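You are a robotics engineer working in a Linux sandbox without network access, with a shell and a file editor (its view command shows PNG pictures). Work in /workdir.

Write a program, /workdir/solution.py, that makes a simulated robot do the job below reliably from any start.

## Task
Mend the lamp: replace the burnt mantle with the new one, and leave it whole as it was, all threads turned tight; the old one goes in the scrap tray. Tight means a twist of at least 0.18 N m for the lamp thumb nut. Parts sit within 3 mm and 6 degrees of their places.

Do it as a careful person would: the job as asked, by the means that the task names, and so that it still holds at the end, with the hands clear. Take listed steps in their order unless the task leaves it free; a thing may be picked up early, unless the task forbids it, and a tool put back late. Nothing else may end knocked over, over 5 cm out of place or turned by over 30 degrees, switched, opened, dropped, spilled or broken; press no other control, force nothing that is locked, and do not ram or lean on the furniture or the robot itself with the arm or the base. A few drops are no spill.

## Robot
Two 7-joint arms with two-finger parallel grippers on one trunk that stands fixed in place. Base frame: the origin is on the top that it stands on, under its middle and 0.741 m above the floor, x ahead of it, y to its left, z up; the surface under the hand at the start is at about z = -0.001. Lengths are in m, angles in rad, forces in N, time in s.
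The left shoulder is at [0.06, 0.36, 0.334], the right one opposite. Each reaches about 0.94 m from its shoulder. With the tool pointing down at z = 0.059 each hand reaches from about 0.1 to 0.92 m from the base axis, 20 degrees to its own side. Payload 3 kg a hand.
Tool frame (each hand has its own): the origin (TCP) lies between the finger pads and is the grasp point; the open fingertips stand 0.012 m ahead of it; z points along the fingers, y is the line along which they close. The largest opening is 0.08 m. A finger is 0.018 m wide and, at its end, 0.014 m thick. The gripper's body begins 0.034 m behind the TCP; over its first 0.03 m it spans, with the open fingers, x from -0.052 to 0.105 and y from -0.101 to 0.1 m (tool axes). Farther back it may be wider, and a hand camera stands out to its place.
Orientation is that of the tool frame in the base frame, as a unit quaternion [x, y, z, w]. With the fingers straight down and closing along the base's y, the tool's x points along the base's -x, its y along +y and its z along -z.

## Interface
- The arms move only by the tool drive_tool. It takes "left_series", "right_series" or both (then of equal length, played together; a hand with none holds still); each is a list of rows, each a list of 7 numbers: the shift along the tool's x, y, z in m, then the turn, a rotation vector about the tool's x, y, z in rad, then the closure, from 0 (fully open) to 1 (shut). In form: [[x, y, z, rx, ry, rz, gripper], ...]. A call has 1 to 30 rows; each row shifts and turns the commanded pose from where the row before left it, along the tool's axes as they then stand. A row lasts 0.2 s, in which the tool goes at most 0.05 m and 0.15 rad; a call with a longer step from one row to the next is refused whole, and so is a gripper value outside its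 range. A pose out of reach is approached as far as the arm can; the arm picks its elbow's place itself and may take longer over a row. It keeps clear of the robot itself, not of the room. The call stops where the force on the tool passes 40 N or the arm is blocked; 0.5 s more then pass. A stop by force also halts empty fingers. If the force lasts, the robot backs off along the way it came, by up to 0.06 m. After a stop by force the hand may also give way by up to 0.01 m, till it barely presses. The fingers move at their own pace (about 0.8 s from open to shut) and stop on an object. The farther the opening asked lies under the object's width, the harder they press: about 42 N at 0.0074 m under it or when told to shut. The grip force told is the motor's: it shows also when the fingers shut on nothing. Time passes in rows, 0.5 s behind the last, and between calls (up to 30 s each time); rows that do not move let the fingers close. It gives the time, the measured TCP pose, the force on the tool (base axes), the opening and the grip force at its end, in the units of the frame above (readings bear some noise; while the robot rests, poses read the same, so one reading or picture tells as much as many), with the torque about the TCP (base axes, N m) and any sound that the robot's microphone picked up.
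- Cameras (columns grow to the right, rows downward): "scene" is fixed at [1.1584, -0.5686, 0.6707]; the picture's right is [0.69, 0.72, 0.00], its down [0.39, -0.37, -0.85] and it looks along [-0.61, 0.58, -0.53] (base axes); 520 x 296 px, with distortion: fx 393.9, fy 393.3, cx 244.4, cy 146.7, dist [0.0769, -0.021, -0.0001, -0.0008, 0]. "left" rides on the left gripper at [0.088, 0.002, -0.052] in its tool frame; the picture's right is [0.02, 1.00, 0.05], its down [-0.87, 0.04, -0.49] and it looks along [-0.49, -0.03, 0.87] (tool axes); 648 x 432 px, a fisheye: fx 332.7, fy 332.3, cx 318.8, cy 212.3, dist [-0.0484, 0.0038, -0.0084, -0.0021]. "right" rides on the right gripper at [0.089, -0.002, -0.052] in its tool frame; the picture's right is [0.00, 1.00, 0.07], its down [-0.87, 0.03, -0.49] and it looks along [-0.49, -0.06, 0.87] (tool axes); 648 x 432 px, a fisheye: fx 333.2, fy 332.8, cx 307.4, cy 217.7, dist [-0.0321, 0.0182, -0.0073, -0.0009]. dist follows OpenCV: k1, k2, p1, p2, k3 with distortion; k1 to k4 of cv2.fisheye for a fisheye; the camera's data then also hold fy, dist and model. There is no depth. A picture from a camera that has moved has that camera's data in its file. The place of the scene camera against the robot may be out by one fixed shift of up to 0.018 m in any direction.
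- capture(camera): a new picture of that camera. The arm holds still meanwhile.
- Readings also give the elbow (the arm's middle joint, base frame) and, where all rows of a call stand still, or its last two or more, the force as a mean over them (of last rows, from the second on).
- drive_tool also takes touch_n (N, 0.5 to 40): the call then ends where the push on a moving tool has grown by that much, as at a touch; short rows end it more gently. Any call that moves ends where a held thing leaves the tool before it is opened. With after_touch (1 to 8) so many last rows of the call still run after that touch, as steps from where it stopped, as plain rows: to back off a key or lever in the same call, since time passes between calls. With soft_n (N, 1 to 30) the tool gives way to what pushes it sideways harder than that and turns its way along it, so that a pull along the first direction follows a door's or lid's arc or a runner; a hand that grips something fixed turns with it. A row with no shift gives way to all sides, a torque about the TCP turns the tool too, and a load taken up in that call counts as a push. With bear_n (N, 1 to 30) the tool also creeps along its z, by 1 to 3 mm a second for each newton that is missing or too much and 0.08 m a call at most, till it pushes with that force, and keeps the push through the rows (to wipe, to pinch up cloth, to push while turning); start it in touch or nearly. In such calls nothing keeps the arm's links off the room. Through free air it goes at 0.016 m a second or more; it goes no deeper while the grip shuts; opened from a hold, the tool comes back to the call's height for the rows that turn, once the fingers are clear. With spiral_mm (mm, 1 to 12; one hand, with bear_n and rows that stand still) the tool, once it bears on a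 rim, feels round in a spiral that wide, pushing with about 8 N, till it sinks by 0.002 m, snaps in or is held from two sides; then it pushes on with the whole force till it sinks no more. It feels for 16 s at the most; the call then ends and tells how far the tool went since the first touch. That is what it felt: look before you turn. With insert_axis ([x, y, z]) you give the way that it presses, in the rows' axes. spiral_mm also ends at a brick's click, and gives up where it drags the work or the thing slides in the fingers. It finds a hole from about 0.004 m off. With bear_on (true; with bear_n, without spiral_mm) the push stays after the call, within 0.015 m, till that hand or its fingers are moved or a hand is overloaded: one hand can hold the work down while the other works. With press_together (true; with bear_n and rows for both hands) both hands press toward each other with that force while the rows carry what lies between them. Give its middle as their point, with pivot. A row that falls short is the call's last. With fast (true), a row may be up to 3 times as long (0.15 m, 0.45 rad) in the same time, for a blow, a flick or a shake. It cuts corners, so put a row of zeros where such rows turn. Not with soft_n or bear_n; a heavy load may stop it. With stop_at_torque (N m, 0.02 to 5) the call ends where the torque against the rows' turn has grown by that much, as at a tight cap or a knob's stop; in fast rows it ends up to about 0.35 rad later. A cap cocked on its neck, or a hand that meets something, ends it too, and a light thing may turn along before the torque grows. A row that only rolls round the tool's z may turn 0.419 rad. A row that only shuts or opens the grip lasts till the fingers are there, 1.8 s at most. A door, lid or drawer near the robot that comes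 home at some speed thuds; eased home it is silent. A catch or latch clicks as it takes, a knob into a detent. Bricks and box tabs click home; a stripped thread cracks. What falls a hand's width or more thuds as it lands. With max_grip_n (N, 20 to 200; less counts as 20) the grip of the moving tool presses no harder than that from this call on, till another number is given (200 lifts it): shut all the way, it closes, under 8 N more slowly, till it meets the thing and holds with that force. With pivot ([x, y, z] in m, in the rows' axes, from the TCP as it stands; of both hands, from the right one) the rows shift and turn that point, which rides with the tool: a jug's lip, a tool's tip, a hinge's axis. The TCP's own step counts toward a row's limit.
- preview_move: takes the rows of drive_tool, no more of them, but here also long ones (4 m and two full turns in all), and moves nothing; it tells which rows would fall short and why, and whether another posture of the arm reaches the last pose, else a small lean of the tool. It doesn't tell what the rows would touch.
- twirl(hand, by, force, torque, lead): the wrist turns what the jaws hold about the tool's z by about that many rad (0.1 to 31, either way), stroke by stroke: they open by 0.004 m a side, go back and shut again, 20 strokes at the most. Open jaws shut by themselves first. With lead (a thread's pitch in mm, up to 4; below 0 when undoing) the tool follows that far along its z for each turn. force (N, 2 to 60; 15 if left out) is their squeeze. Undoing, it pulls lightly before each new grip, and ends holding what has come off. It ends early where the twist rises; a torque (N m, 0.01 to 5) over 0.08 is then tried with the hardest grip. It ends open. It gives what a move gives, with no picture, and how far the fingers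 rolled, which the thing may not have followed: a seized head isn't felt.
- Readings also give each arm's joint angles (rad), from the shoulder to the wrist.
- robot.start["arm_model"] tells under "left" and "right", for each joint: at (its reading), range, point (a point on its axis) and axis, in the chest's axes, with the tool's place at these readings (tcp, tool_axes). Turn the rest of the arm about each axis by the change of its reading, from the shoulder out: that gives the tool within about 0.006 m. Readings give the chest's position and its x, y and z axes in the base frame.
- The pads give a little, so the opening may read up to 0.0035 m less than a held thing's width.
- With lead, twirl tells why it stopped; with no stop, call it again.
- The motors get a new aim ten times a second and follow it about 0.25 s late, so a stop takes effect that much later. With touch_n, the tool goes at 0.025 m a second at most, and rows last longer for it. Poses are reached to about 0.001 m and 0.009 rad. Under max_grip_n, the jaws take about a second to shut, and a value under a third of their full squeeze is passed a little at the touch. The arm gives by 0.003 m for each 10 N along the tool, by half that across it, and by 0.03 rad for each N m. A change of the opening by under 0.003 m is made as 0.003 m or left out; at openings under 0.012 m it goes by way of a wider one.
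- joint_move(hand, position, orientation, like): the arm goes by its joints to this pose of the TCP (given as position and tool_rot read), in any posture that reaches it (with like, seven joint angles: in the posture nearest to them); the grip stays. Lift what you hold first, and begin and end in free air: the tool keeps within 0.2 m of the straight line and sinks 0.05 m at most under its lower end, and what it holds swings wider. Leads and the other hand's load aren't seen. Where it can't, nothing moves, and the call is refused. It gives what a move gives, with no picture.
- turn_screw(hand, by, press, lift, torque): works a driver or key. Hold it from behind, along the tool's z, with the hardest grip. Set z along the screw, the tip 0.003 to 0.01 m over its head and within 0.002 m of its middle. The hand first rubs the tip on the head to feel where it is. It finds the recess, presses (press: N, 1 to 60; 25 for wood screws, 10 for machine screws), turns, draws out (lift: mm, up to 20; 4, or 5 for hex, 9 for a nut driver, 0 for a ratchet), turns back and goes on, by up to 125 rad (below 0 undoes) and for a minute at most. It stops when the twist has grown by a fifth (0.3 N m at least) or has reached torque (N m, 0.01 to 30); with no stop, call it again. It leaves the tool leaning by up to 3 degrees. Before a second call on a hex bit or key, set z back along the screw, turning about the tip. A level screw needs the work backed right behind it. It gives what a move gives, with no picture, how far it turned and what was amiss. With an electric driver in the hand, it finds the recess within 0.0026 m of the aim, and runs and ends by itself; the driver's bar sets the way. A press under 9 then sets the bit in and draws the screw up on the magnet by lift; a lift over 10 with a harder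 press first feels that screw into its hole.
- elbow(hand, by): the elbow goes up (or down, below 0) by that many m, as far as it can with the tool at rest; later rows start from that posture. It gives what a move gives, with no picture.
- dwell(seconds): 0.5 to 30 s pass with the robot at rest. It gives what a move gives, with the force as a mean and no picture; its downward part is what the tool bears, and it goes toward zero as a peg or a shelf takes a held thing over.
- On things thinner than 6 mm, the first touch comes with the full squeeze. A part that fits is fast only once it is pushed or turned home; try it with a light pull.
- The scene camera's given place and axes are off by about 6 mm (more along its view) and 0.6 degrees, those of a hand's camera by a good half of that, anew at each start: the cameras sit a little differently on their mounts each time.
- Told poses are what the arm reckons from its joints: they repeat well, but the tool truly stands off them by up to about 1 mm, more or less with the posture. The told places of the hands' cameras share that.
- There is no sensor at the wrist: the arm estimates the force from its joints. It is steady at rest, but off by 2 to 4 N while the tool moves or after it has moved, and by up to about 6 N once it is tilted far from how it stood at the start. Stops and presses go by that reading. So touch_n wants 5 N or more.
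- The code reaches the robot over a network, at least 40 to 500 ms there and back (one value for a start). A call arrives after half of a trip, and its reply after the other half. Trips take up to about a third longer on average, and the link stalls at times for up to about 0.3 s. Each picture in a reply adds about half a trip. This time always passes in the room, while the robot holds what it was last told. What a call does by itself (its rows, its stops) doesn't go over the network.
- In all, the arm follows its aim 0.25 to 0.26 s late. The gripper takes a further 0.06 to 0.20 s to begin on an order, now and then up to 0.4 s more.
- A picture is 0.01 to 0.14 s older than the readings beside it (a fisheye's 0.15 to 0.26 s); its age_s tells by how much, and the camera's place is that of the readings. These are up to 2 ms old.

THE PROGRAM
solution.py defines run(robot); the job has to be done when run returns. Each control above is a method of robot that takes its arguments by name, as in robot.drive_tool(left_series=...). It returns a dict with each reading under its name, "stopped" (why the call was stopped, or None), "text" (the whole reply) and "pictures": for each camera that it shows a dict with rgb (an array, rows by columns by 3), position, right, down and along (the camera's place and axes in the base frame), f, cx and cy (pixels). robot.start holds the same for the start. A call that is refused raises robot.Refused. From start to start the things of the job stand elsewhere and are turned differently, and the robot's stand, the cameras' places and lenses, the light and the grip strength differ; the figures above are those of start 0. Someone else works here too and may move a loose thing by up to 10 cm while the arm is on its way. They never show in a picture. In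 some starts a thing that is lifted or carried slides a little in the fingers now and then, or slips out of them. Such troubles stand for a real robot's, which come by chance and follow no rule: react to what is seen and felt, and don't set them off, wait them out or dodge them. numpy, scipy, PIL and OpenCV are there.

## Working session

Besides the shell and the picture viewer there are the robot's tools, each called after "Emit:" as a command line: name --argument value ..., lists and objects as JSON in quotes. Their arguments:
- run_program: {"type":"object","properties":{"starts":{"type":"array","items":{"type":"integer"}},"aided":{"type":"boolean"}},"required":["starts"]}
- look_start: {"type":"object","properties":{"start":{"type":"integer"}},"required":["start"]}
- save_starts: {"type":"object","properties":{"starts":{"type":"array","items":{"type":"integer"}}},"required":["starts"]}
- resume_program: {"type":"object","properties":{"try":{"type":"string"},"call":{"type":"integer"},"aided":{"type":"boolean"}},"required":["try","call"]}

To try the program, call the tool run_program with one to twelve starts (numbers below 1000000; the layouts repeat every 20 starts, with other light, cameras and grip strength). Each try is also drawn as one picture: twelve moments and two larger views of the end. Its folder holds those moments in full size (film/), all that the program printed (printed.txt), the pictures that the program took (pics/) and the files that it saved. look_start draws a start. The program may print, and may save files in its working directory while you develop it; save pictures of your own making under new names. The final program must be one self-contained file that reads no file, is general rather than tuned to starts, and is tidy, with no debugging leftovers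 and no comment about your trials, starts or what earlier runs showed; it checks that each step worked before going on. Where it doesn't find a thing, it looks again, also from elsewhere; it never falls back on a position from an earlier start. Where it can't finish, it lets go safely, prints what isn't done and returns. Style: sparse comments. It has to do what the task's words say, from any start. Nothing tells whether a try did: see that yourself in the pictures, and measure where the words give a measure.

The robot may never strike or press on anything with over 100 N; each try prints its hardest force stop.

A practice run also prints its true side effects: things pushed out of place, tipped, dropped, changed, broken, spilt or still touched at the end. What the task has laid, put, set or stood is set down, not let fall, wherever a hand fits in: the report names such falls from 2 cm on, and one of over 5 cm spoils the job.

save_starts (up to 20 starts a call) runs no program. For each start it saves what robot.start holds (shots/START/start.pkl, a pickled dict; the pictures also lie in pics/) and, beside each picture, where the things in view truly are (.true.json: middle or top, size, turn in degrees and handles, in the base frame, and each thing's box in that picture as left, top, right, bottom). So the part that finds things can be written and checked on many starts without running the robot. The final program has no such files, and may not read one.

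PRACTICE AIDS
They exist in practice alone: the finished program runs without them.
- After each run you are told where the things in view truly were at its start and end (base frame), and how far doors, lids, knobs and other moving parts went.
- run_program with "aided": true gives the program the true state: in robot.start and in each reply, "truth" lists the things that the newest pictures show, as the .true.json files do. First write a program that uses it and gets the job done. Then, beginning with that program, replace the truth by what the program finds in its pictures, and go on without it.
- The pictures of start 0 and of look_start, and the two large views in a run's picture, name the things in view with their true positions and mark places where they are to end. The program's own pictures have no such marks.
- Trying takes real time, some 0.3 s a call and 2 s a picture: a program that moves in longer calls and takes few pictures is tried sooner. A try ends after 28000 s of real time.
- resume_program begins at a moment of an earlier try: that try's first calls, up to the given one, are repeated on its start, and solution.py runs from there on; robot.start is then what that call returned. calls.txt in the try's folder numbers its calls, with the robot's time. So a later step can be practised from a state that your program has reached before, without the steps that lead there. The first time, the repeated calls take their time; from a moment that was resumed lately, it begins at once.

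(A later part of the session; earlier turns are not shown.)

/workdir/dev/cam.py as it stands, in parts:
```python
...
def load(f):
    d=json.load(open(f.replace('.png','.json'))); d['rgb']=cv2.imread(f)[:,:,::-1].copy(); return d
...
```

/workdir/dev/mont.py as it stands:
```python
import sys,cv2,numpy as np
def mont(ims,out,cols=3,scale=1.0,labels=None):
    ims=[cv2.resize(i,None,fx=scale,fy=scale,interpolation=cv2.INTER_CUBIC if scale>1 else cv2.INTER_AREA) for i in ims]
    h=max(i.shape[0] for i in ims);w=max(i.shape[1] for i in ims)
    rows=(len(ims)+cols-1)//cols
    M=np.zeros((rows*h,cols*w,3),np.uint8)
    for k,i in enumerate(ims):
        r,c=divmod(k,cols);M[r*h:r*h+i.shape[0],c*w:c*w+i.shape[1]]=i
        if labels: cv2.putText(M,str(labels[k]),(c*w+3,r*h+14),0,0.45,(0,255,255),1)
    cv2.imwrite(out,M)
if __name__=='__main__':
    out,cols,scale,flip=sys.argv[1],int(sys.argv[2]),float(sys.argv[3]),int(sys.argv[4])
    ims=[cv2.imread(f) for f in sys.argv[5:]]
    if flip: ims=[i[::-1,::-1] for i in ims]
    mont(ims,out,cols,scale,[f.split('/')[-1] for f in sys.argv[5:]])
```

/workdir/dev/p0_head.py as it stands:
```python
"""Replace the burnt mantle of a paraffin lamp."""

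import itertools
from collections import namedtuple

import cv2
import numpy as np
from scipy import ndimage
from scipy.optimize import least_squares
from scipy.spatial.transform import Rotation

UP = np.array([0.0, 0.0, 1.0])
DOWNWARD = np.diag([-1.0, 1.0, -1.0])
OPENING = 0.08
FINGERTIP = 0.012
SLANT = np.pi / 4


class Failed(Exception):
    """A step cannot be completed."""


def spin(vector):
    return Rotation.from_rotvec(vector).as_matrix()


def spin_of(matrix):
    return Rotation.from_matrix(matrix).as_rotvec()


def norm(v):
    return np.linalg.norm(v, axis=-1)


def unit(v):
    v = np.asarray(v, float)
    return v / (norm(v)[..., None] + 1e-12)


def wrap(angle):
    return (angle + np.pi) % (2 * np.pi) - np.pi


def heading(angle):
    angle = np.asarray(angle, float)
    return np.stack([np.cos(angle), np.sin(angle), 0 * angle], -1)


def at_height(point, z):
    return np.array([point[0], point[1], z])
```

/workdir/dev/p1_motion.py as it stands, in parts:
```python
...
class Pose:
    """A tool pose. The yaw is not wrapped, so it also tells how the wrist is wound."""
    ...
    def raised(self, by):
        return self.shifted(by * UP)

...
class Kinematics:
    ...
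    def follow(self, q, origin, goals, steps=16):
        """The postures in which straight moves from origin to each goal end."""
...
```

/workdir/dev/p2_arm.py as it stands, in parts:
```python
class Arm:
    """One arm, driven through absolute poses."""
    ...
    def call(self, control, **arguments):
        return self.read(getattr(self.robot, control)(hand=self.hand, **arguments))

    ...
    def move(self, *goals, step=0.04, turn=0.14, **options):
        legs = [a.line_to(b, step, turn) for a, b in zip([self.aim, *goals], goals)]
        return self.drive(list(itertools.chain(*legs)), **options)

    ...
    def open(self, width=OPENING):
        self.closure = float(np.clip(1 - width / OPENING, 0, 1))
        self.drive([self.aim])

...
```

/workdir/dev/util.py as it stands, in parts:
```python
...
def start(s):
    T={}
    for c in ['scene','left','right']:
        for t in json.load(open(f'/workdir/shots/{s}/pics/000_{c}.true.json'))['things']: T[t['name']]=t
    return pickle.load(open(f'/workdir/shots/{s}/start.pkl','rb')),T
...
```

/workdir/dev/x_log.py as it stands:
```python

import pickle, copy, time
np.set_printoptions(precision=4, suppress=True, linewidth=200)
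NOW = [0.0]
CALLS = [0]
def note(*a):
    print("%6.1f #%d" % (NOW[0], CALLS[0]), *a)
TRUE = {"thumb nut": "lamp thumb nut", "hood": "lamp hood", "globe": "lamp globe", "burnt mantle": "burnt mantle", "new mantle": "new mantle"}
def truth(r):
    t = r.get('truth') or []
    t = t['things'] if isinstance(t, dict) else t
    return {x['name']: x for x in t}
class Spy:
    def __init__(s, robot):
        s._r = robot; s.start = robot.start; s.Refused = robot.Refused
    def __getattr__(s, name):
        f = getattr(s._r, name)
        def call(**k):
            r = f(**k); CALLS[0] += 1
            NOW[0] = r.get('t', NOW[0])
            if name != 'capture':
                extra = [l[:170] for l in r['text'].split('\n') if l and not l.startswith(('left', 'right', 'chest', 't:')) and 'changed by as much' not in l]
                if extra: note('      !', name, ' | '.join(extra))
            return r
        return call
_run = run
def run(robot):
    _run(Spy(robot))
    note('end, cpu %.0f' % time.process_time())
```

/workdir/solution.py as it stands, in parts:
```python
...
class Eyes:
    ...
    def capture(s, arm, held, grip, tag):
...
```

```bash
cd /workdir && grep -v "stops so far" runs/011_start1/printed.txt | head -50 | cut -c1-210; echo; grep -v "spot\|plan" runs/011_start17/printed.txt | head -90 | cut -c1-190
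```

```text
   7.1 #4 scale 1.089 [ 0.468 -0.051  0.   ]
   7.1 #4 plan left [0. 0. 0.] 0.6 0.0
   7.1 #4 plan left [-0.03  -0.052  0.   ] 11.0 0.1
   7.1 #4 plan left [-0.   -0.06  0.  ] 11.0 0.1
   7.1 #4 plan right [0. 0. 0.] 0.7 0.0
   7.1 #4 plan right [-0.03  -0.052  0.   ] 10.9 0.0
   7.1 #4 plan right [-0.   -0.06  0.  ] 11.1 0.0
  13.5 #5 travel [ 0.468  -0.051   0.2486] yaw 0.81 gap 0.032 2
  18.4 #6    at [ 0.4688 -0.0505  0.2481] [ 0.351  0.208  0.454  2.051 -0.115  0.913  1.684] None
  18.4 #7 travel [ 0.468  -0.051   0.2486] yaw -0.84 gap 0.032 4
  23.4 #8    at [ 0.4681 -0.0513  0.247 ] [ 0.246  0.22   0.565  2.054 -0.152  0.906  0.058] None
  23.4 #9 travel [ 0.468  -0.051   0.2486] yaw -2.49 gap 0.032 4
  28.5 #10    at [ 0.4681 -0.0511  0.2484] [ 0.08   0.25   0.74   2.049 -0.211  0.922 -1.55 ] None
  28.5 #11 travel [ 0.468  -0.051   0.2486] yaw -4.14 gap 0.032 4
  33.7 #12    at [ 0.4685 -0.0509  0.2482] [-0.077  0.293  0.911  2.049 -0.295  0.927 -3.143] None
  33.7 #13 travel [ 0.4659 -0.0511  0.2427] yaw -3.09 gap 0.026 4
  39.1 #14    at [ 0.4662 -0.0515  0.2416] [-0.024  0.188  0.937  2.274 -1.389  0.761 -1.131] None
  39.1 #15 travel [ 0.468  -0.051   0.2446] yaw -4.14 gap 0.028 4
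  44.6 #16    at [ 0.4677 -0.0511  0.245 ] [-0.279  0.422  1.143  2.042 -0.468  0.97  -3.032] None
  48.8 #20    take thumb nut 0.0275 [-1.7  0.3 -0.2]
  48.8 #21     nut gripped nut gap 1.0 slack 1.0 rel yaw 222.0 lamp yaw 136.0 [0.462, -0.045, 0.1]
  52.6 #23    loosened [ 0.4682 -0.0511  0.205 ] [-3.   7.1 14.3] [-0.01  0.24  0.09]
  59.6 #29    take thumb nut 0.0278 [ 3.1  1.2 -0.7]
  62.9 #30    stroke 5.10 [ 0.4686 -0.0506  0.2053] [4.  2.7 0.3] [0.07 0.08 0.11] [ 0.52   0.26   0.276  2.086 -0.096  0.81   1.824] None
  70.9 #35    take thumb nut 0.0278 [4.6 1.  0.1]
  74.4 #36    stroke 5.10 [ 0.4685 -0.0506  0.2072] [3.3 3.7 0.9] [-0.2   0.04 -0.01] [ 0.522  0.257  0.276  2.087 -0.101  0.808  1.831] None
  81.5 #40    take thumb nut 0.0275 [2.2 3.7 0.5]
  84.8 #41    stroke 5.10 [ 0.4683 -0.0511  0.2075] [ 4.5  2.7 -1.7] [0.   0.13 0.08] [ 0.525  0.255  0.272  2.089 -0.096  0.808  1.822] None
  92.0 #45    take thumb nut 0.0278 [ 1.2  0.7 -0.4]
  95.3 #46    stroke 5.10 [ 0.4687 -0.0509  0.2087] [1.6 3.1 0.5] [ 0.05 -0.13 -0.11] [ 0.532  0.253  0.262  2.087 -0.084  0.812  1.813] None
 101.3 #49    take thumb nut 0.0278 [ 2.4  1.6 -3. ]
 104.6 #50    stroke 5.10 [ 0.4687 -0.0508  0.2101] [ 1.3  3.2 -0.5] [-0.08  0.04  0.17] [ 0.525  0.25   0.271  2.086 -0.089  0.815  1.817] None
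 110.7 #53    take thumb nut 0.0277 [0.1 1.  0.1]
 114.0 #54    stroke 5.10 [ 0.4686 -0.051   0.2114] [0.3 1.4 0.3] [ 0.08 -0.01  0.13] [ 0.534  0.25   0.262  2.084 -0.08   0.82   1.81 ] None
 120.9 #58    take thumb nut 0.0272 [2.4 0.5 0. ]
 123.6 #59    stroke 4.02 [ 0.4687 -0.0511  0.2115] [ 1.8  2.6 -1.5] [-0.09  0.18  0.03] [ 0.401  0.26   0.398  2.084 -0.131  0.822  0.766] None
 127.5 #62     nut loose nut gap 7.0 slack 7.8 rel yaw 82.0 lamp yaw 136.0 [0.462, -0.045, 0.1]
 140.0 #65    held thumb nut off mm [ 0.7333 -0.4965  1.9021] tilt 0 lean -0.0009008568325373413
 140.0 #65    spot globe [(5.8, 3.1), (5.3, 2.5), (7.6, 2.1), (6.0, 0.3), (23.2, 14.5), (23.0, 13.9)]
 140.0 #65    spot thumb nut [(2.9, 1.9), (5.1, 3.5), (301.6, 299.2), (9.1, 6.7), (10.3, 7.7), (75.8, 73.0)]
 140.0 #65 travel [ 0.3378 -0.1336  0.0674] yaw 0.39 gap 0.052 4
 145.5 #66    at [ 0.3381 -0.1341  0.0671] [ 0.744  0.52   0.295  2.143 -0.3    0.51   1.66 ] None
 145.5 #67    held thumb nut off mm [0.9903 0.6199 1.197 ] tilt 0 lean -0.000785394862979088
 149.3 #69    touch -0.2 mm [0.1548 0.3946] [-0.7  1.3  1.3] 0.0278
 153.1 #73 travel [ 0.468  -0.051   0.2329] yaw 0.36 gap 0.020 3
 156.8 #74    at [ 0.4686 -0.0513  0.2323] [ 0.504  0.218  0.293  2.066 -0.08   0.869  1.208] None
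 164.2 #80    take hood 0.0398 [-0.2 -0.2  1.4]
 166.9 #81    lifted None [ 0.2  3.6 -1.3] 0.0398
 166.9 #82    held hood off mm [0.8573 0.4888 0.1863] tilt 0 lean -0.001604369461955787
 166.9 #82    spot globe [(5.7, 3.1), (5.3, 2.5), (6.0, 0.3), (23.2, 14.5), (23.0, 13.9), (14.7, 0.7)]

   6.7 #4 scale 1.122 [ 0.65  -0.111 -0.005]
  14.1 #5 travel [ 0.65   -0.111   0.2499] yaw 3.60 gap 0.032 2
  18.6 #6    at [ 0.6497 -0.1112  0.2498] [ 0.599  0.361 -0.222  1.805  0.091  0.984 -3.255] None
  18.6 #7 travel [ 0.65   -0.111   0.2499] yaw 1.95 gap 0.032 4
  23.7 #8    at [ 0.6498 -0.1119  0.2496] [ 0.798  0.387 -0.445  1.805  0.195  0.991 -1.672] None
  23.7 #9 travel [ 0.65   -0.111   0.2499] yaw 0.30 gap 0.032 4
  28.8 #10    at [ 0.6502 -0.1116  0.2495] [ 0.988  0.438 -0.667  1.796  0.316  1.014 -0.099] None
  28.8 #11 travel [ 0.65   -0.111   0.2499] yaw -1.35 gap 0.032 4
  33.9 #12    at [ 0.6508 -0.1115  0.249 ] [ 1.206  0.553 -0.941  1.782  0.506  1.068  1.44 ] None
  33.9 #13 travel [ 0.6505 -0.1131  0.244 ] yaw -1.35 gap 0.026 4
  37.6 #14    at [ 0.6511 -0.1131  0.2435] [ 0.808  0.511 -0.707  1.805  1.173  1.333  0.956] None
  37.6 #15 travel [ 0.65   -0.111   0.2449] yaw 1.12 gap 0.027 4
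  45.6 #16    at [ 0.6508 -0.1114  0.2442] [ 0.883  0.417 -0.545  1.803  0.257  0.991 -0.887] None
  51.7 #22    take thumb nut 0.0279 [ 1.  -0.6 -1.3]
  54.6 #23 carried None [  0.6   1.2 -14.5] 0.0279
  56.7 #24    touch -0.3 mm [-0.15   0.203] [  0.5  -0.1 -11.9] 0.0279
  60.5 #28    MOVED paraffin lamp [0.659, -0.111, 0.098] [0.599, -0.111, 0.098] -2.0 -2.0 0
  60.5 #28    MOVED lamp globe [0.65, -0.111, 0.121] [0.59, -0.11, 0.121] -2.0 -2.0 0
  60.5 #28    MOVED lamp hood [0.65, -0.111, 0.171] [0.59, -0.11, 0.171] -2.0 -2.0 0
  60.5 #28    MOVED lamp thumb nut [0.65, -0.111, 0.197] [0.59, -0.11, 0.197] 80.0 80.0 0
  60.5 #28    MOVED burnt mantle [0.65, -0.111, 0.122] [0.59, -0.11, 0.122] -2.0 -2.0 0
  60.5 #28 travel [ 0.59   -0.111   0.2449] yaw -1.31 gap 0.027 4
  67.0 #29    at [ 0.5898 -0.1114  0.2449] [ 1.166  0.278 -0.761  2.037  0.236  0.911  1.592] None
  73.2 #35    take thumb nut 0.0285 [1.  1.1 0.8]
  73.2 #36     nut gripped nut gap 0.0 slack 0.0 rel yaw 82.0 lamp yaw -2.0 [0.599, -0.111, 0.098]
  77.1 #38    loosened [ 0.5908 -0.1109  0.2049] [-2.7 -0.5 12.6] [ 0.1   0.05 -0.15]
  84.1 #44    take thumb nut 0.0279 [ 0.8  1.3 -0.7]
  87.5 #45    stroke 5.10 [ 0.5897 -0.1106  0.2054] [-2.6  1.6 -3. ] [-0.03 -0.02 -0.17] [ 0.48   0.264 -0.042  2.07   0.017  0.805 -3.363] None
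  93.8 #48    take thumb nut 0.0285 [0.1 1.3 1.4]
  97.2 #49    stroke 5.10 [ 0.5896 -0.1109  0.207 ] [-1.   1.4  0.8] [-0.02  0.23 -0.2 ] [ 0.449  0.26  -0.009  2.07   0.009  0.806 -3.355] None
 104.4 #53    take thumb nut 0.0288 [2.  0.8 0. ]
 107.7 #54    stroke 5.10 [ 0.5894 -0.1111  0.208 ] [-2.8  2.5 -0.1] [-0.07 -0.05 -0.17] [ 0.452  0.26  -0.012  2.066  0.002  0.815 -3.36 ] None
 114.9 #58    take thumb nut 0.0285 [1.4 0.3 0.6]
 118.4 #59    stroke 5.10 [ 0.5896 -0.1109  0.2094] [-2.9  2.4 -1. ] [-0.1  -0.04 -0.06] [ 0.456  0.258 -0.016  2.063  0.007  0.822 -3.363] None
 125.5 #63    take thumb nut 0.0279 [ 0.9 -0.6  0.4]
 128.8 #64    stroke 5.10 [ 0.5895 -0.1106  0.2102] [-0.1  0.6 -0.3] [-0.04  0.05 -0.13] [ 0.447  0.257 -0.007  2.065  0.002  0.82  -3.355] None
 134.9 #67    take thumb nut 0.0285 [-0.3  0.5  0.2]
 138.2 #68    stroke 5.10 [ 0.5892 -0.1108  0.2116] [-1.6  2.8  0.2] [-0.15  0.09 -0.19] [ 0.419  0.253  0.023  2.065 -0.007  0.824 -3.348] None
 146.2 #73    take thumb nut 0.0288 [3.  2.5 0. ]
 149.6 #74    stroke 5.10 [ 0.5899 -0.1108  0.2122] [ 0.9  0.6 -1.7] [ 0.06  0.15 -0.12] [ 0.433  0.257  0.007  2.059  0.003  0.831 -3.355] None
 156.6 #78    take thumb nut 0.0282 [-0.4  1.2 -0.3]
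 159.4 #79    stroke 3.98 [ 0.5901 -0.1108  0.2134] [-1.   1.5  0.2] [ 0.07 -0.05 -0.19] [ 0.553  0.255 -0.117  2.058  0.042  0.833 -2.265] None
 166.3 #85     nut loose nut gap 7.0 slack 8.1 rel yaw 236.0 lamp yaw -2.0 [0.599, -0.111, 0.098]
 177.0 #86       ! twirl fingers rolled: -5.061 | strokes: 2 | stopped: it has come off its thread and is still held
 178.6 #88    held thumb nut off mm [ 0.8223 -0.6613  1.6433] tilt 1 lean -0.0036911483035132367
 178.6 #88 travel [ 0.3958 -0.0426  0.0626] yaw 1.70 gap 0.034 2
 185.2 #89    at [ 0.3954 -0.0439  0.0621] [ 0.66   0.316  0.08   2.512 -0.072  0.318 -0.909] None
 185.2 #90    held thumb nut off mm [1.0352 0.5048 1.0506] tilt 1 lean -0.00020188700851294153
 188.7 #92    touch 0.5 mm [-0.0238 -0.6251] [0.2 0.6 0.6] 0.0282
 192.5 #96 travel [ 0.59   -0.111   0.2341] yaw 1.69 gap 0.020 4
 197.4 #97    at [ 0.591  -0.1113  0.2343] [ 0.476  0.223 -0.04   2.042  0.012  0.874 -1.257] None
 204.6 #103    take hood 0.0406 [0.1 1.1 1.2]
 207.4 #104    lifted None [-1.1  0.5 -2.7] 0.0406
 207.4 #105    held hood off mm [-0.9287  0.1938 -0.2777] tilt 0 lean 0.0
 207.4 #105 travel [0.1963 0.0595 0.0777] yaw 2.36 gap 0.024 2
 213.4 #106    at [0.1959 0.06   0.0772] [ 0.925  0.246  0.291  2.583 -0.229  0.328 -0.93 ] None
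 213.4 #107    held hood off mm [-1.3781  0.0135 -0.9791] tilt 0 lean 0.0010814982289352152
 216.9 #109    touch 0.4 mm [-0.2734  0.6783] [ 0.6 -0.6  1.2] 0.0403
 220.8 #113 travel [ 0.5886 -0.1094  0.2332] yaw 2.29 gap 0.019 2
 225.7 #114    at [ 0.589  -0.1101  0.2338] [ 0.559  0.246  0.07   2.093 -1.005  1.014 -1.007] None
 232.5 #120    take globe 0.0623 [-1.  -0.2 -0.6]
 237.1 #121    lifted None [-1.7 -0.4 -3.5] 0.0623
 237.1 #122    held globe off mm [-1.0872  0.0904 -0.5659] tilt 0 lean 0.7830790741003281
 237.1 #122 travel [ 0.2911 -0.0537  0.1146] yaw -0.53 gap 0.036 4
 247.8 #124    at [ 0.2911 -0.0542  0.1144] [0.52  0.166 0.141 2.555 0.871 0.984 0.48 ] None
 247.8 #125    held globe off mm [-1.154  -0.5661 -0.0708] tilt 0 lean 0.7824999239769376
 251.6 #127    touch -0.1 mm [-0.2327  0.3698] [ 2.1 -0.8  1. ] 0.0623
 255.5 #131 travel [ 0.5918 -0.1121  0.2332] yaw -0.56 gap 0.019 4
 260.4 #132    at [ 0.592  -0.1126  0.2338] [ 0.267  0.545 -0.021  1.58   0.548  1.614  0.661] None
 268.7 #138    take burnt mantle 0.0264 [2.3 1.  0. ]
 272.9 #139    lifted None [ 2.6  0.2 -0.5] 0.026
 272.9 #140    held burnt mantle off mm [ 0.2579  0.0666 -0.1171] tilt 0 lean 0.7837076290201511
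 272.9 #140 travel [0.8392 0.0605 0.08  ] yaw 3.64 gap -0.004 2
 285.8 #142    at [0.8384 0.0588 0.0799] [ 0.421  1.45   0.23   0.518 -0.278  0.709 -3.075] None
 285.8 #143    MOVED leaflet [0.525, 0.136, 0.135] [0.52, 0.139, 0.135] -3.0 -2.0 0
 285.8 #143    held burnt mantle off mm [5.4701 0.1618 4.2062] tilt 17 lean 0.4798520661697251
 289.4 #145    touch 41.3 mm [-3.1588 -2.9528] [0.6 0.7 0.8] 0.0264
 293.2 #149    MOVED leaflet [0.52, 0.139, 0.135] [0.515, 0.141, 0.135] -2.0 -2.0 0
 293.2 #149 travel [ 0.4619 -0.1811  0.0797] yaw -1.63 gap 0.004 4
 309.4 #151    at [ 0.4612 -0.1793  0.0795] [ 1.204  0.45  -0.946  2.545  1.696  1.061  0.494] None
 316.1 #156    take new mantle 0.026 [ 1.2  1.2 -1.2]
 317.7 #158    held new mantle off mm [ 0.6914 -0.1409 -0.7962] tilt 1 lean 0.7900055685212012
 317.7 #158 travel [ 0.5899 -0.1132  0.2547] yaw -1.61 gap 0.018 2
 320.9 #159    at [ 0.5891 -0.113   0.256 ] [ 1.321  0.319 -1.112  2.162  1.307  1.084  1.042] None
 320.9 #160    held new mantle off mm [ 0.9996 -0.3053  0.0768] tilt 0 lean 0.7886510955623491
 330.1 #163    touch 50.1 mm [0.0029 0.9001] [ 1.7  0.7 -0.4] 0.026
 336.5 #169    touch 50.6 mm [0.2029 0.3001] [-1.   3.5  1.3] 0.0257
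 343.0 #175    touch 50.8 mm [-0.0971  0.1001] [-2.2  2.9  2. ] 0.0254
 349.2 #181    touch 50.6 mm [ 0.2029 -0.1927] [0.1 2.1 0.6] 0.0254
 355.4 #187    touch 50.7 mm [-0.2971 -0.6927] [-0.4  0.7  0.7] 0.0251
```

View /workdir/runs/011_start17/film.png

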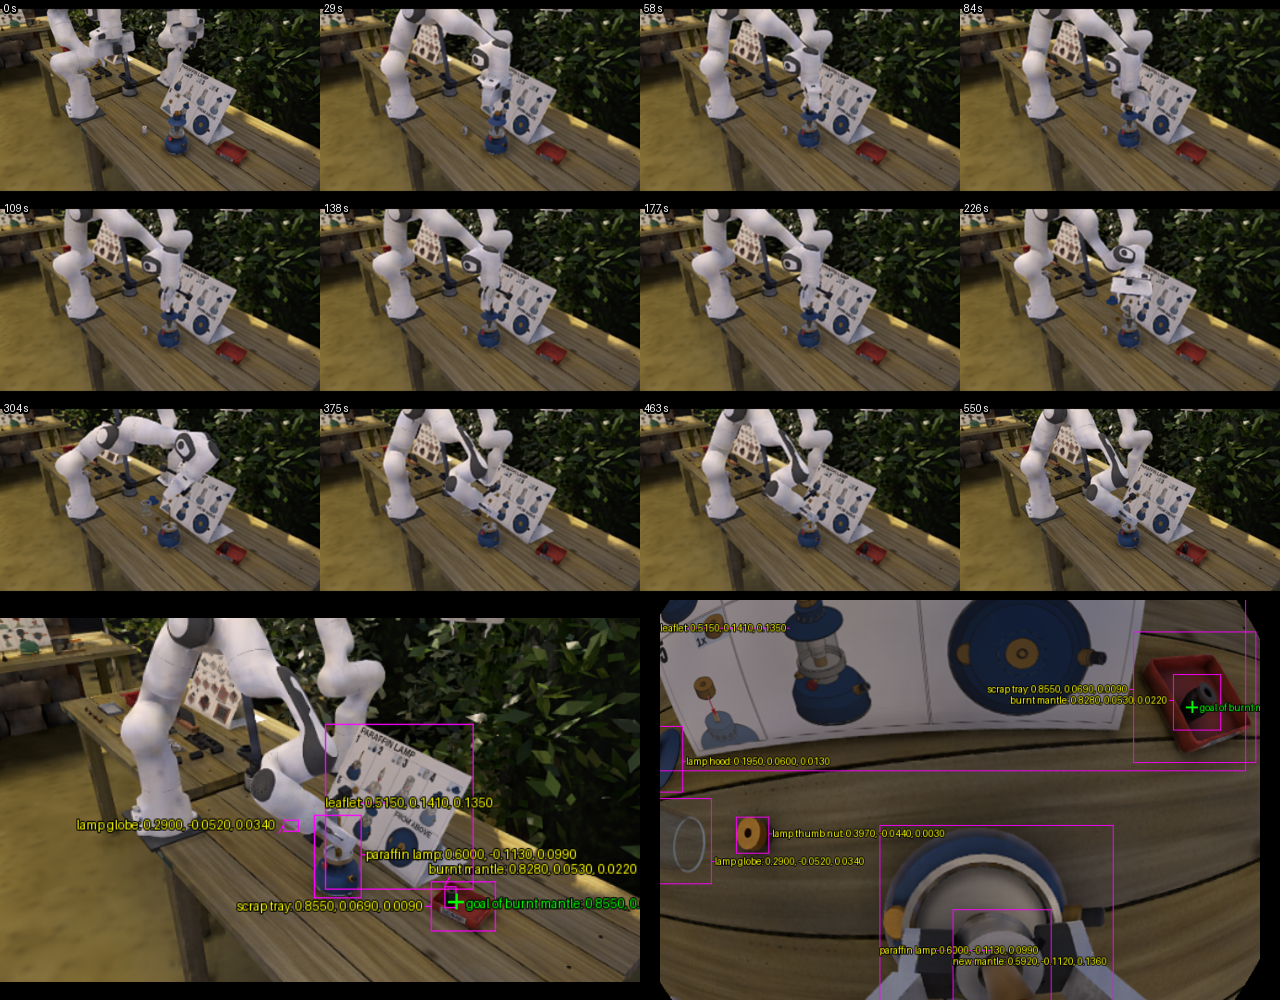

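```bash
cd /workdir && ls runs/011_start17/pics/*.png runs/011_start17/film | xargs -n1 basename | tr '\n' ' '; grep "#63\|#64" runs/011_start1/printed.txt | cut -c1-600; python3 dev/mont.py v/a.png 3 1.0 0 runs/011_start17/pics/{139,142,148,151,157,159}_right.png 2>&1 | tail -1
```

```text
000_left.png 000_right.png 000_scene.png 004_left.png 005_right.png 009_right.png 012_right.png 015_right.png 018_right.png 020_right.png 023_right.png 036_right.png 039_right.png 046_right.png 108_right.png 112_right.png 114_right.png 121_right.png 124_right.png 131_right.png 134_right.png 140_right.png 143_right.png 150_right.png 154_right.png 160_right.png 163_right.png 170_right.png 174_right.png 180_right.png 184_right.png 190_right.png 193_right.png film: 00_0s.png 01_29s.png 02_58s.png 03_84s.png 04_109s.png 05_138s.png 06_177s.png 07_226s.png 08_304s.png 09_375s.png 10_463s.png 11_550s.png  138.5 #63       ! twirl stops so far: 1, the hardest at 69 N | fingers rolled: -5.061 | strokes: 2 | stopped: it has come off its thread and is still held
 140.0 #64       ! drive_tool stops so far: 1, the hardest at 69 N
```

```bash
cd /workdir && python3 dev/mont.py v/a.png 3 1.0 0 runs/011_start17/pics/{163,170,174,180,184,193}_right.png 2>&1 | tail -1; sed -n 1,12p runs/011_start1/calls.txt;  sed -n 68,84p runs/011_start1/calls.txt; python3 - <<'E'
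import cv2
a=cv2.imread('runs/006_start0/pics/108_right.png')[0:150,240:400]
b=cv2.imread('shots/0/pics/000_left.png')[40:190,430:590]
c=cv2.imread('runs/011_start17/pics/184_right.png')[0:150,240:400]
cv2.imwrite('v/b.png',cv2.resize(cv2.hconcat([a,b]),None,fx=4,fy=4,interpolation=cv2.INTER_CUBIC))
E
```

```text
1 3.5 s drive_tool
2 7.1 s drive_tool
3 7.3 s capture
4 7.6 s capture
5 13.5 s drive_tool
6 18.4 s drive_tool
7 18.6 s capture
8 23.4 s drive_tool
9 23.7 s capture
10 28.5 s drive_tool
11 28.9 s capture
12 33.7 s drive_tool
68 147.3 s drive_tool
69 149.3 s drive_tool
70 150.4 s drive_tool
71 151.7 s drive_tool
72 153.1 s drive_tool
73 153.3 s capture
74 156.8 s drive_tool
75 157.0 s capture
76 158.7 s drive_tool
77 159.6 s drive_tool
78 160.5 s drive_tool
79 161.5 s drive_tool
80 164.2 s drive_tool
81 166.9 s drive_tool
82 167.1 s capture
83 178.1 s drive_tool
84 181.4 s drive_tool
```

View /workdir/v/a.png

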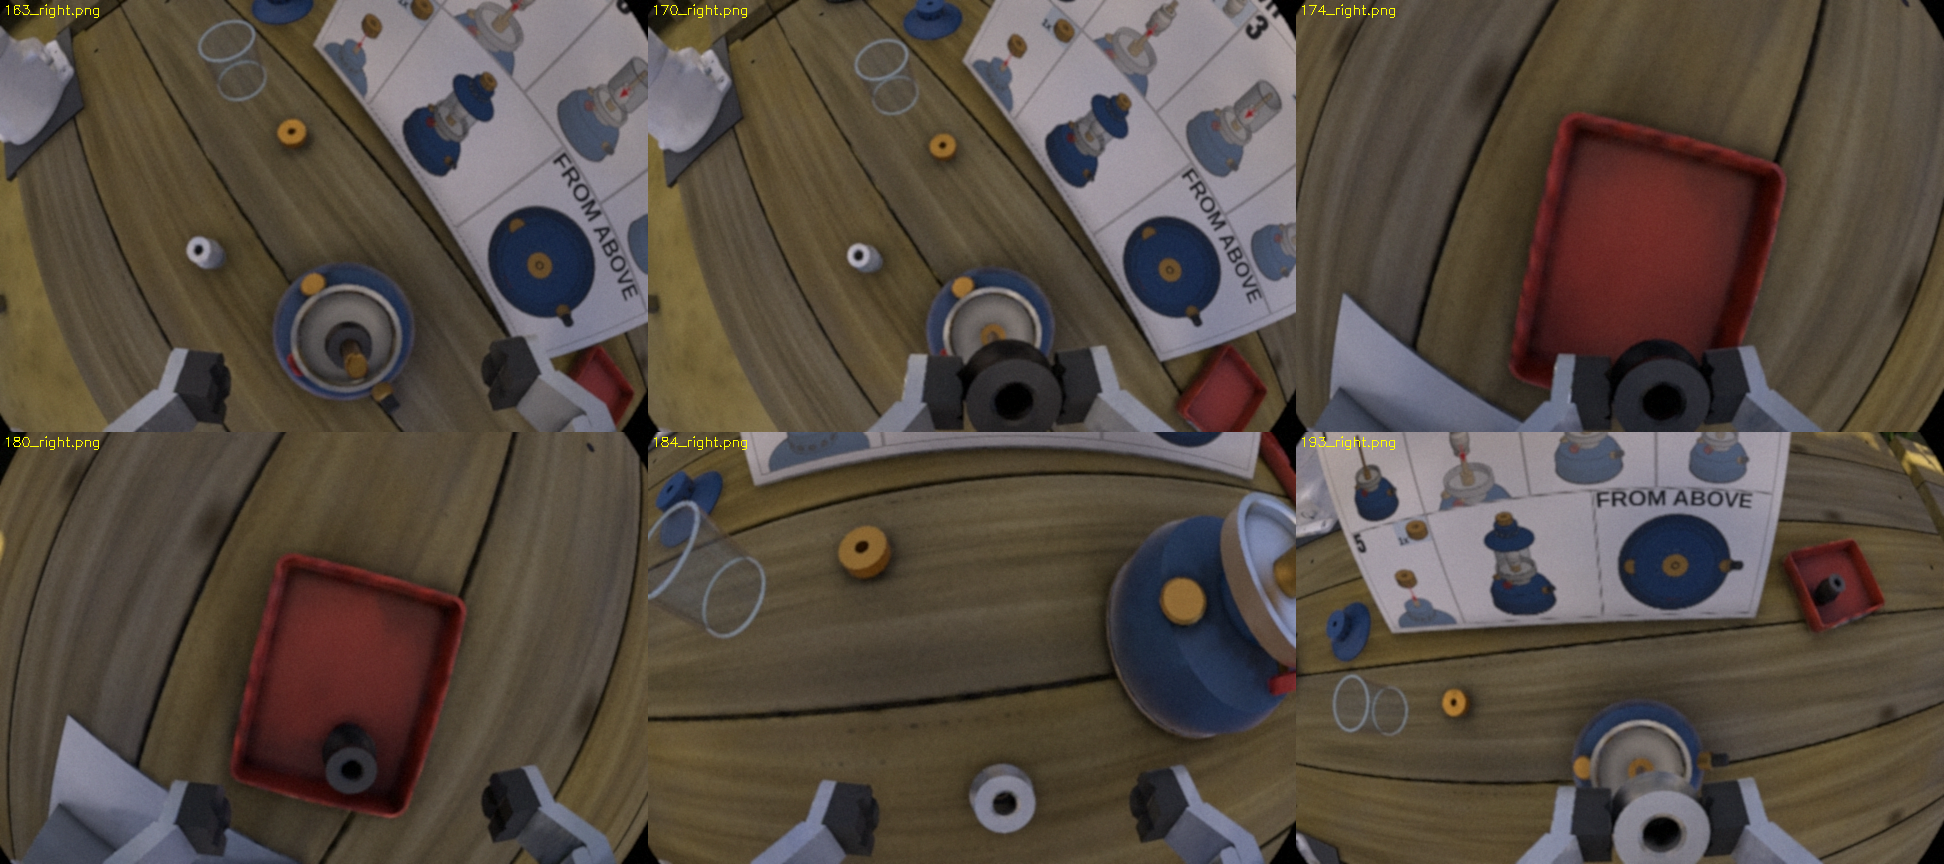

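View /workdir/v/b.png

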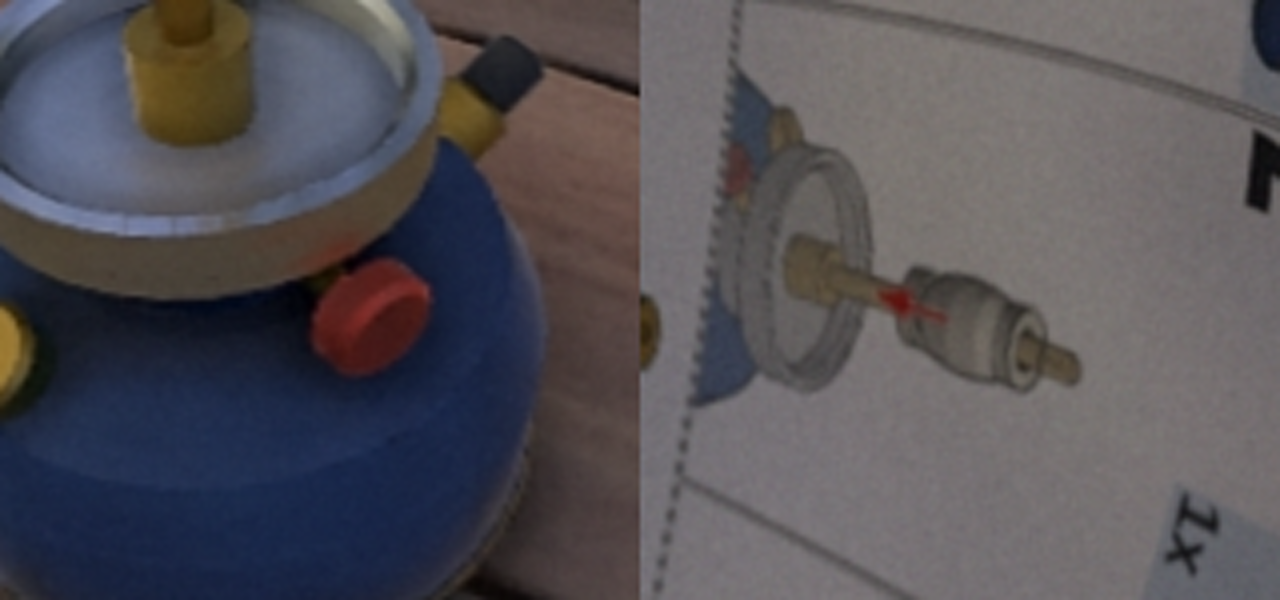

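```bash
cd /workdir/dev && cat > e1.py <<'E'

def run(robot):
    robot=Spy(robot)
    a=Arm(robot,'right'); a.closure=1.0
    for i in range(14):
        st=a.move(a.aim.raised(-0.0015))
        note(a.pose.p,a.force,a.torque,a.width,st)
        if a.force[2]>24: break
    r=robot.capture(camera='right'); print(truth(r)['new mantle'],truth(r)['paraffin lamp'])
    a.move(Pose(at_height(a.aim.p,0.3),a.aim.yaw,a.aim.lean),step=0.01)
    a.move(Pose(at_height(a.aim.p,0.4),a.aim.yaw,a.aim.lean))
    note(a.pose.p,a.joints)
    a.call('elbow',by=0.3); note('elbow',a.pose.p,a.joints)
    for g in (Pose([0.5,-0.2,0.4],0,0),Pose([0.5,-0.2,0.4],3.2,SLANT),Pose([0.5,-0.2,0.35],3.2,SLANT),Pose([0.7,-0.3,0.35],3.2,SLANT),Pose([0.4,-0.3,0.2],-1.4,SLANT)):
        q,m=a.kin.follow(a.joints,a.aim,[g],steps=60)
        try: a.call('joint_move',position=g.p.tolist(),orientation=Rotation.from_matrix(g.R).as_quat().tolist(),like=q[0].tolist())
        except robot.Refused as e: print('refused',e)
        note('jm',1e3*(a.pose.p-g.p),a.pose.lean-g.lean,q[0],a.joints-q[0],a.force)
E
cat p0_head.py p1_motion.py p2_arm.py p3_bench.py p5_job.py x_log.py e1.py > ../solution.py
```

```text
(no output)
```

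Emit:
resume_program --try "011_start17" --call 163 --aided true

```text
start 17: the program ran to its end; ended at 362 s after 23 calls; force stops 0; side effects: pl mantle is still touched; picture: runs/012_start17/film.png
truly, at the start (base frame, m): paraffin lamp middle [0.659, -0.111, 0.098], turned -2.0 degrees; new mantle middle [0.462, -0.179, 0.018], turned -64.0 degrees; lamp globe middle [0.65, -0.111, 0.121], turned -2.0 degrees; lamp hood middle [0.65, -0.111, 0.171], turned -2.0 degrees; lamp thumb nut middle [0.65, -0.111, 0.197], turned 80.0 degrees; burnt mantle middle [0.65, -0.111, 0.122], turned -2.0 degrees; scrap top [0.855, 0.069, -0.001], turned 13.0 degrees; leaflet middle [0.525, 0.136, 0.135], turned -3.0 degrees
truly, at the end (base frame, m): paraffin lamp middle [0.599, -0.111, 0.098], turned -2.0 degrees; new mantle middle [0.703, -0.3, 0.338], turned -151.0 degrees; lamp globe middle [0.29, -0.052, 0.034], turned -163.0 degrees; lamp hood middle [0.195, 0.06, 0.013], turned 27.0 degrees; lamp thumb nut middle [0.397, -0.044, 0.003], turned 49.0 degrees; burnt mantle middle [0.828, 0.053, 0.022], turned -122.0 degrees; scrap top [0.855, 0.069, -0.001], turned 13.0 degrees
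3   0.1809] [ 0.8  0.9 -0.8] [-0.1   0.17  0.12] 0.026 None
 333.0 #3 [ 0.5903 -0.1131  0.1794] [0.2 0.6 0.5] [-0.14  0.16  0.09] 0.026 None
 334.0 #4 [ 0.5901 -0.113   0.1773] [1.4 2.4 1.2] [-0.34  0.27  0.17] 0.026 None
 335.0 #5 [ 0.5901 -0.113   0.1762] [1.2 2.3 1.1] [-0.3   0.29  0.15] 0.026 None
 336.0 #6 [ 0.5903 -0.1131  0.1749] [1.  1.5 0.9] [-0.23  0.28  0.14] 0.026 None
 336.9 #7 [ 0.5902 -0.1133  0.1726] [2.7 2.2 1.1] [-0.19  0.41  0.26] 0.026 None
 337.9 #8 [ 0.5903 -0.1132  0.1713] [1.8 1.9 0.5] [-0.13  0.39  0.24] 0.026 None
 338.8 #9 [ 0.5902 -0.1133  0.17  ] [1.6 2.9 0.6] [-0.23  0.33  0.18] 0.026 None
 339.8 #10 [ 0.5902 -0.1131  0.1685] [2.1 1.3 0.4] [-0.15  0.37  0.23] 0.026 None
 340.7 #11 [ 0.5903 -0.113   0.1667] [1.2 1.  0.5] [-0.13  0.24  0.17] 0.026 None
 341.6 #12 [ 0.59   -0.1129  0.1651] [2.2 0.3 0.4] [-0.12  0.29  0.22] 0.026 None
 342.6 #13 [ 0.59   -0.113   0.1635] [2.8 1.  0.5] [-0.14  0.31  0.18] 0.026 None
 343.6 #14 [ 0.5902 -0.1129  0.1621] [ 1.9  0.3 -0.2] [-0.06  0.24  0.17] 0.026 None
{'name': 'new mantle', 'centre': [0.59, -0.11, 0.151], 'size': [0.028, 0.028, 0.046], 'yaw': -64.0, 'tilt': 1, 'foot_top_z': [0.128, 0.174]} {'name': 'paraffin lamp', 'centre': [0.599, -0.111, 0.098], 'size': [0.14, 0.121, 0.205], 'yaw': -2.0, 'tilt': 0, 'foot_top_z': [-0.005, 0.201]}
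 349.0 #17 [ 0.5892 -0.1142  0.3999] [ 1.461 -0.112 -1.168  2.084  0.798  0.977  1.471]
 350.0 #18 elbow [ 0.5892 -0.1139  0.3996] [ 1.461 -0.11  -1.168  2.084  0.798  0.977  1.471]
 353.1 #19 jm [ 0.   0.2 -0.2] [-0.     0.002 -0.   ] [ 0.3971 -0.2829 -0.044   2.2015 -0.013   1.2228  0.3594] [-0.0101 -0.0001  0.009  -0.0005  0.004   0.0002 -0.0034] [-0.1  0.  -0.9]
 357.7 #20 jm [-0.4  0.3  0.2] [-0.002  -0.0014 -0.0008] [ 0.5266 -0.5608 -0.2075  2.6778 -0.9024  0.3642 -2.1422] [ 0.0024 -0.0012 -0.0005 -0.0008 -0.0016  0.0078  0.0022] [1.1 0.8 0. ]
 359.2 #21 jm [ 0.2  0.1 -0.2] [-0.0017 -0.0014 -0.0007] [ 0.2425 -0.4604  0.0138  2.7339 -0.9675  0.1629 -2.0361] [ 0.0085  0.0014 -0.0088 -0.0009 -0.0025  0.0031 -0.0039] [ 0.2  0.1 -0.2]
 361.4 #22 jm [ 0.6 -0.4  0. ] [-0.0004  0.0012 -0.0001] [ 0.1084  0.0637 -0.0429  2.2781 -0.2125  0.0148 -2.922 ] [ 0.0206  0.0013 -0.0201 -0.0021  0.0115  0.0012 -0.01  ] [-0.3  0.6 -0.3]
refused it found no way there; nothing moved
 361.4 #22 jm [300.6  -0.4 150. ] [-0.0004  0.0012 -0.0001] [-0.0483 -0.2072 -0.1001  2.7297  0.8331  1.0931  0.6763] [ 0.1773  0.2722  0.0371 -0.4537 -1.0341 -1.0771 -3.6083] [-0.3  0.6 -0.3]
```

```bash
cd /workdir && head -3 runs/012_start17/printed.txt; grep -v "spot" runs/011_start19/printed.txt | sed -n 1,52p | grep -v "travel\|take" | cut -c1-170; grep plan runs/011_start17/printed.txt; python3 - <<'E'
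import pickle
d=pickle.load(open('/workdir/shots/0/start.pkl','rb'))
print(d['arm_model']['right']['range'], d['arm_model']['right']['axis'][0],d['arm_model']['left']['axis'][0])
E
```

```text
 331.1 #1 [ 0.5901 -0.1132  0.1825] [1.1 1.2 0. ] [-0.21  0.19  0.12] 0.026 None
 332.1 #2 [ 0.5902 -0.113   0.1809] [ 0.8  0.9 -0.8] [-0.1   0.17  0.12] 0.026 None
 333.0 #3 [ 0.5903 -0.1131  0.1794] [0.2 0.6 0.5] [-0.14  0.16  0.09] 0.026 None
   6.5 #4 scale 1.007 [ 0.184  0.137 -0.007]
   6.5 #4 plan left [0.06 0.   0.  ] 47.2 3.4
   6.5 #4 plan left [0.052 0.03  0.   ] 47.2 79.9
   6.5 #4 plan left [-0.   -0.06  0.  ] 47.2 2.8
   6.5 #4 plan right [0.052 0.03  0.   ] 26.0 0.3
   6.5 #4 plan right [0.06 0.   0.  ] 26.0 0.3
   6.5 #4 plan right [ 0.052 -0.03   0.   ] 26.0 0.5
  17.1 #6    at [0.1829 0.1365 0.2255] [ 0.627  0.052  0.702  2.318 -0.045  0.791  1.489] None
  19.0 #8    at [0.1844 0.1369 0.2258] [ 0.628  0.051  0.698  2.32  -0.042  0.782  1.574] None
  21.1 #10    at [0.1844 0.1368 0.2263] [ 0.634  0.049  0.695  2.318 -0.047  0.787  1.688] None
  22.8 #12    at [0.1843 0.1368 0.2262] [ 0.637  0.051  0.691  2.318 -0.047  0.787  1.785] None
  25.8 #14    at [0.1859 0.1362 0.2209] [0.466 0.145 0.654 2.304 0.89  0.976 0.927] None
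  36.6 #17    at [0.1834 0.1371 0.2224] [ 0.379  0.077  0.951  2.32  -0.096  0.78  -2.077] None
  42.4 #21 carried None [  0.7   0.  -10.8] 0.0255
  44.4 #22    touch -0.4 mm [ 0.312 -0.17 ] [  0.5   0.1 -10.1] 0.0255
  48.0 #26    MOVED paraffin lamp [0.188, 0.129, 0.085] [0.248, 0.129, 0.085] -62.0 -62.0 0
  48.0 #26    MOVED lamp globe [0.184, 0.137, 0.106] [0.245, 0.136, 0.106] -62.0 -62.0 0
  48.0 #26    MOVED lamp hood [0.184, 0.137, 0.151] [0.245, 0.136, 0.151] -62.0 -62.0 0
  48.0 #26    MOVED lamp thumb nut [0.184, 0.137, 0.175] [0.244, 0.136, 0.175] -73.0 -73.0 0
  57.6 #28    at [0.2435 0.1372 0.2224] [ 0.267  0.161  0.958  2.257 -0.18   0.799  1.738] None
  62.9 #35     nut gripped nut gap 1.0 slack 1.0 rel yaw 349.0 lamp yaw -62.0 [0.248, 0.129, 0.085]
  66.4 #37    loosened [0.244  0.137  0.1829] [-0.9 -7.2 10.2] [-0.02  0.25  0.01]
  75.8 #43    stroke 4.95 [0.2439 0.1375 0.1846] [0.7 2.4 1.3] [-0.07  0.11 -0.05] [-0.147  0.97   1.482  2.197 -1.107  1.162 -2.649] None
  85.0 #47    stroke 4.95 [0.2447 0.1367 0.1855] [-1.9 -2.9 -0.2] [-0.14 -0.01 -0.02] [-0.148  0.967  1.484  2.196 -1.096  1.164 -2.649] None
  94.2 #51    stroke 4.95 [0.2437 0.1374 0.1868] [-1.   0.2  0.7] [ 0.16  0.21 -0.02] [-0.148  0.972  1.489  2.197 -1.105  1.168 -2.635] None
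 104.4 #56    stroke 4.95 [0.2431 0.1365 0.1884] [-2.2 -5.   3.8] [ 0.19 -0.06  0.07] [-0.147  0.969  1.494  2.196 -1.101  1.18  -2.637] None
 114.4 #60    stroke 4.95 [0.2432 0.1375 0.1878] [0.7 2.1 0. ] [ 0.13  0.17 -0.01] [-0.145  0.972  1.491  2.192 -1.101  1.18  -2.646] None
 123.5 #64    stroke 4.95 [0.2435 0.1369 0.1893] [-2.   0.9  1.3] [0.09 0.1  0.01] [-0.148  0.974  1.496  2.194 -1.1    1.182 -2.648] None
 133.3 #69    stroke 4.51 [0.2438 0.1372 0.1895] [-3.  -1.  -1.6] [ 0.15  0.19 -0.05] [-0.145  0.904  1.47   2.199 -1.045  1.126 -2.236] None
 137.4 #72    MOVED paraffin lamp [0.248, 0.129, 0.085] [0.249, 0.141, 0.085] -62.0 6.0 0
 137.4 #72    MOVED lamp globe [0.245, 0.136, 0.106] [0.24, 0.139, 0.106] -62.0 5.0 0
 137.4 #72    MOVED lamp hood [0.245, 0.136, 0.151] [0.24, 0.14, 0.151] -62.0 2.0 0
 137.4 #72     nut loose nut gap 6.0 slack 7.3 rel yaw 121.0 lamp yaw 6.0 [0.249, 0.141, 0.085]
 148.2 #73       ! twirl fingers rolled: -5.411 | strokes: 2 | stopped: it has come off its thread and is still held
 149.6 #75    held thumb nut off mm [ 2.6359 -0.5219  1.375 ] tilt 1 lean 0.0027945171731994247
   6.7 #4 plan left [0. 0. 0.] 123.5 0.1
   6.7 #4 plan left [-0.052  0.03   0.   ] 134.2 0.0
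   6.7 #4 plan left [-0.06  0.    0.  ] 134.3 0.0
   6.7 #4 plan right [-0.06  0.    0.  ] 82.7 0.0
   6.7 #4 plan right [-0.052  0.03   0.   ] 83.4 0.1
   6.7 #4 plan right [0. 0. 0.] 103.4 0.0
[[-2.86234, 2.86234], [-1.72788, 1.72788], [-2.86234, 2.86234], [0.10472, 3.03687], [-2.86234, 2.86234], [-0.57596, 3.12414], [-3.64774, 2.07694]] [0.0, 0.0, 1.0] [0.0, 0.0, -1.0]
```

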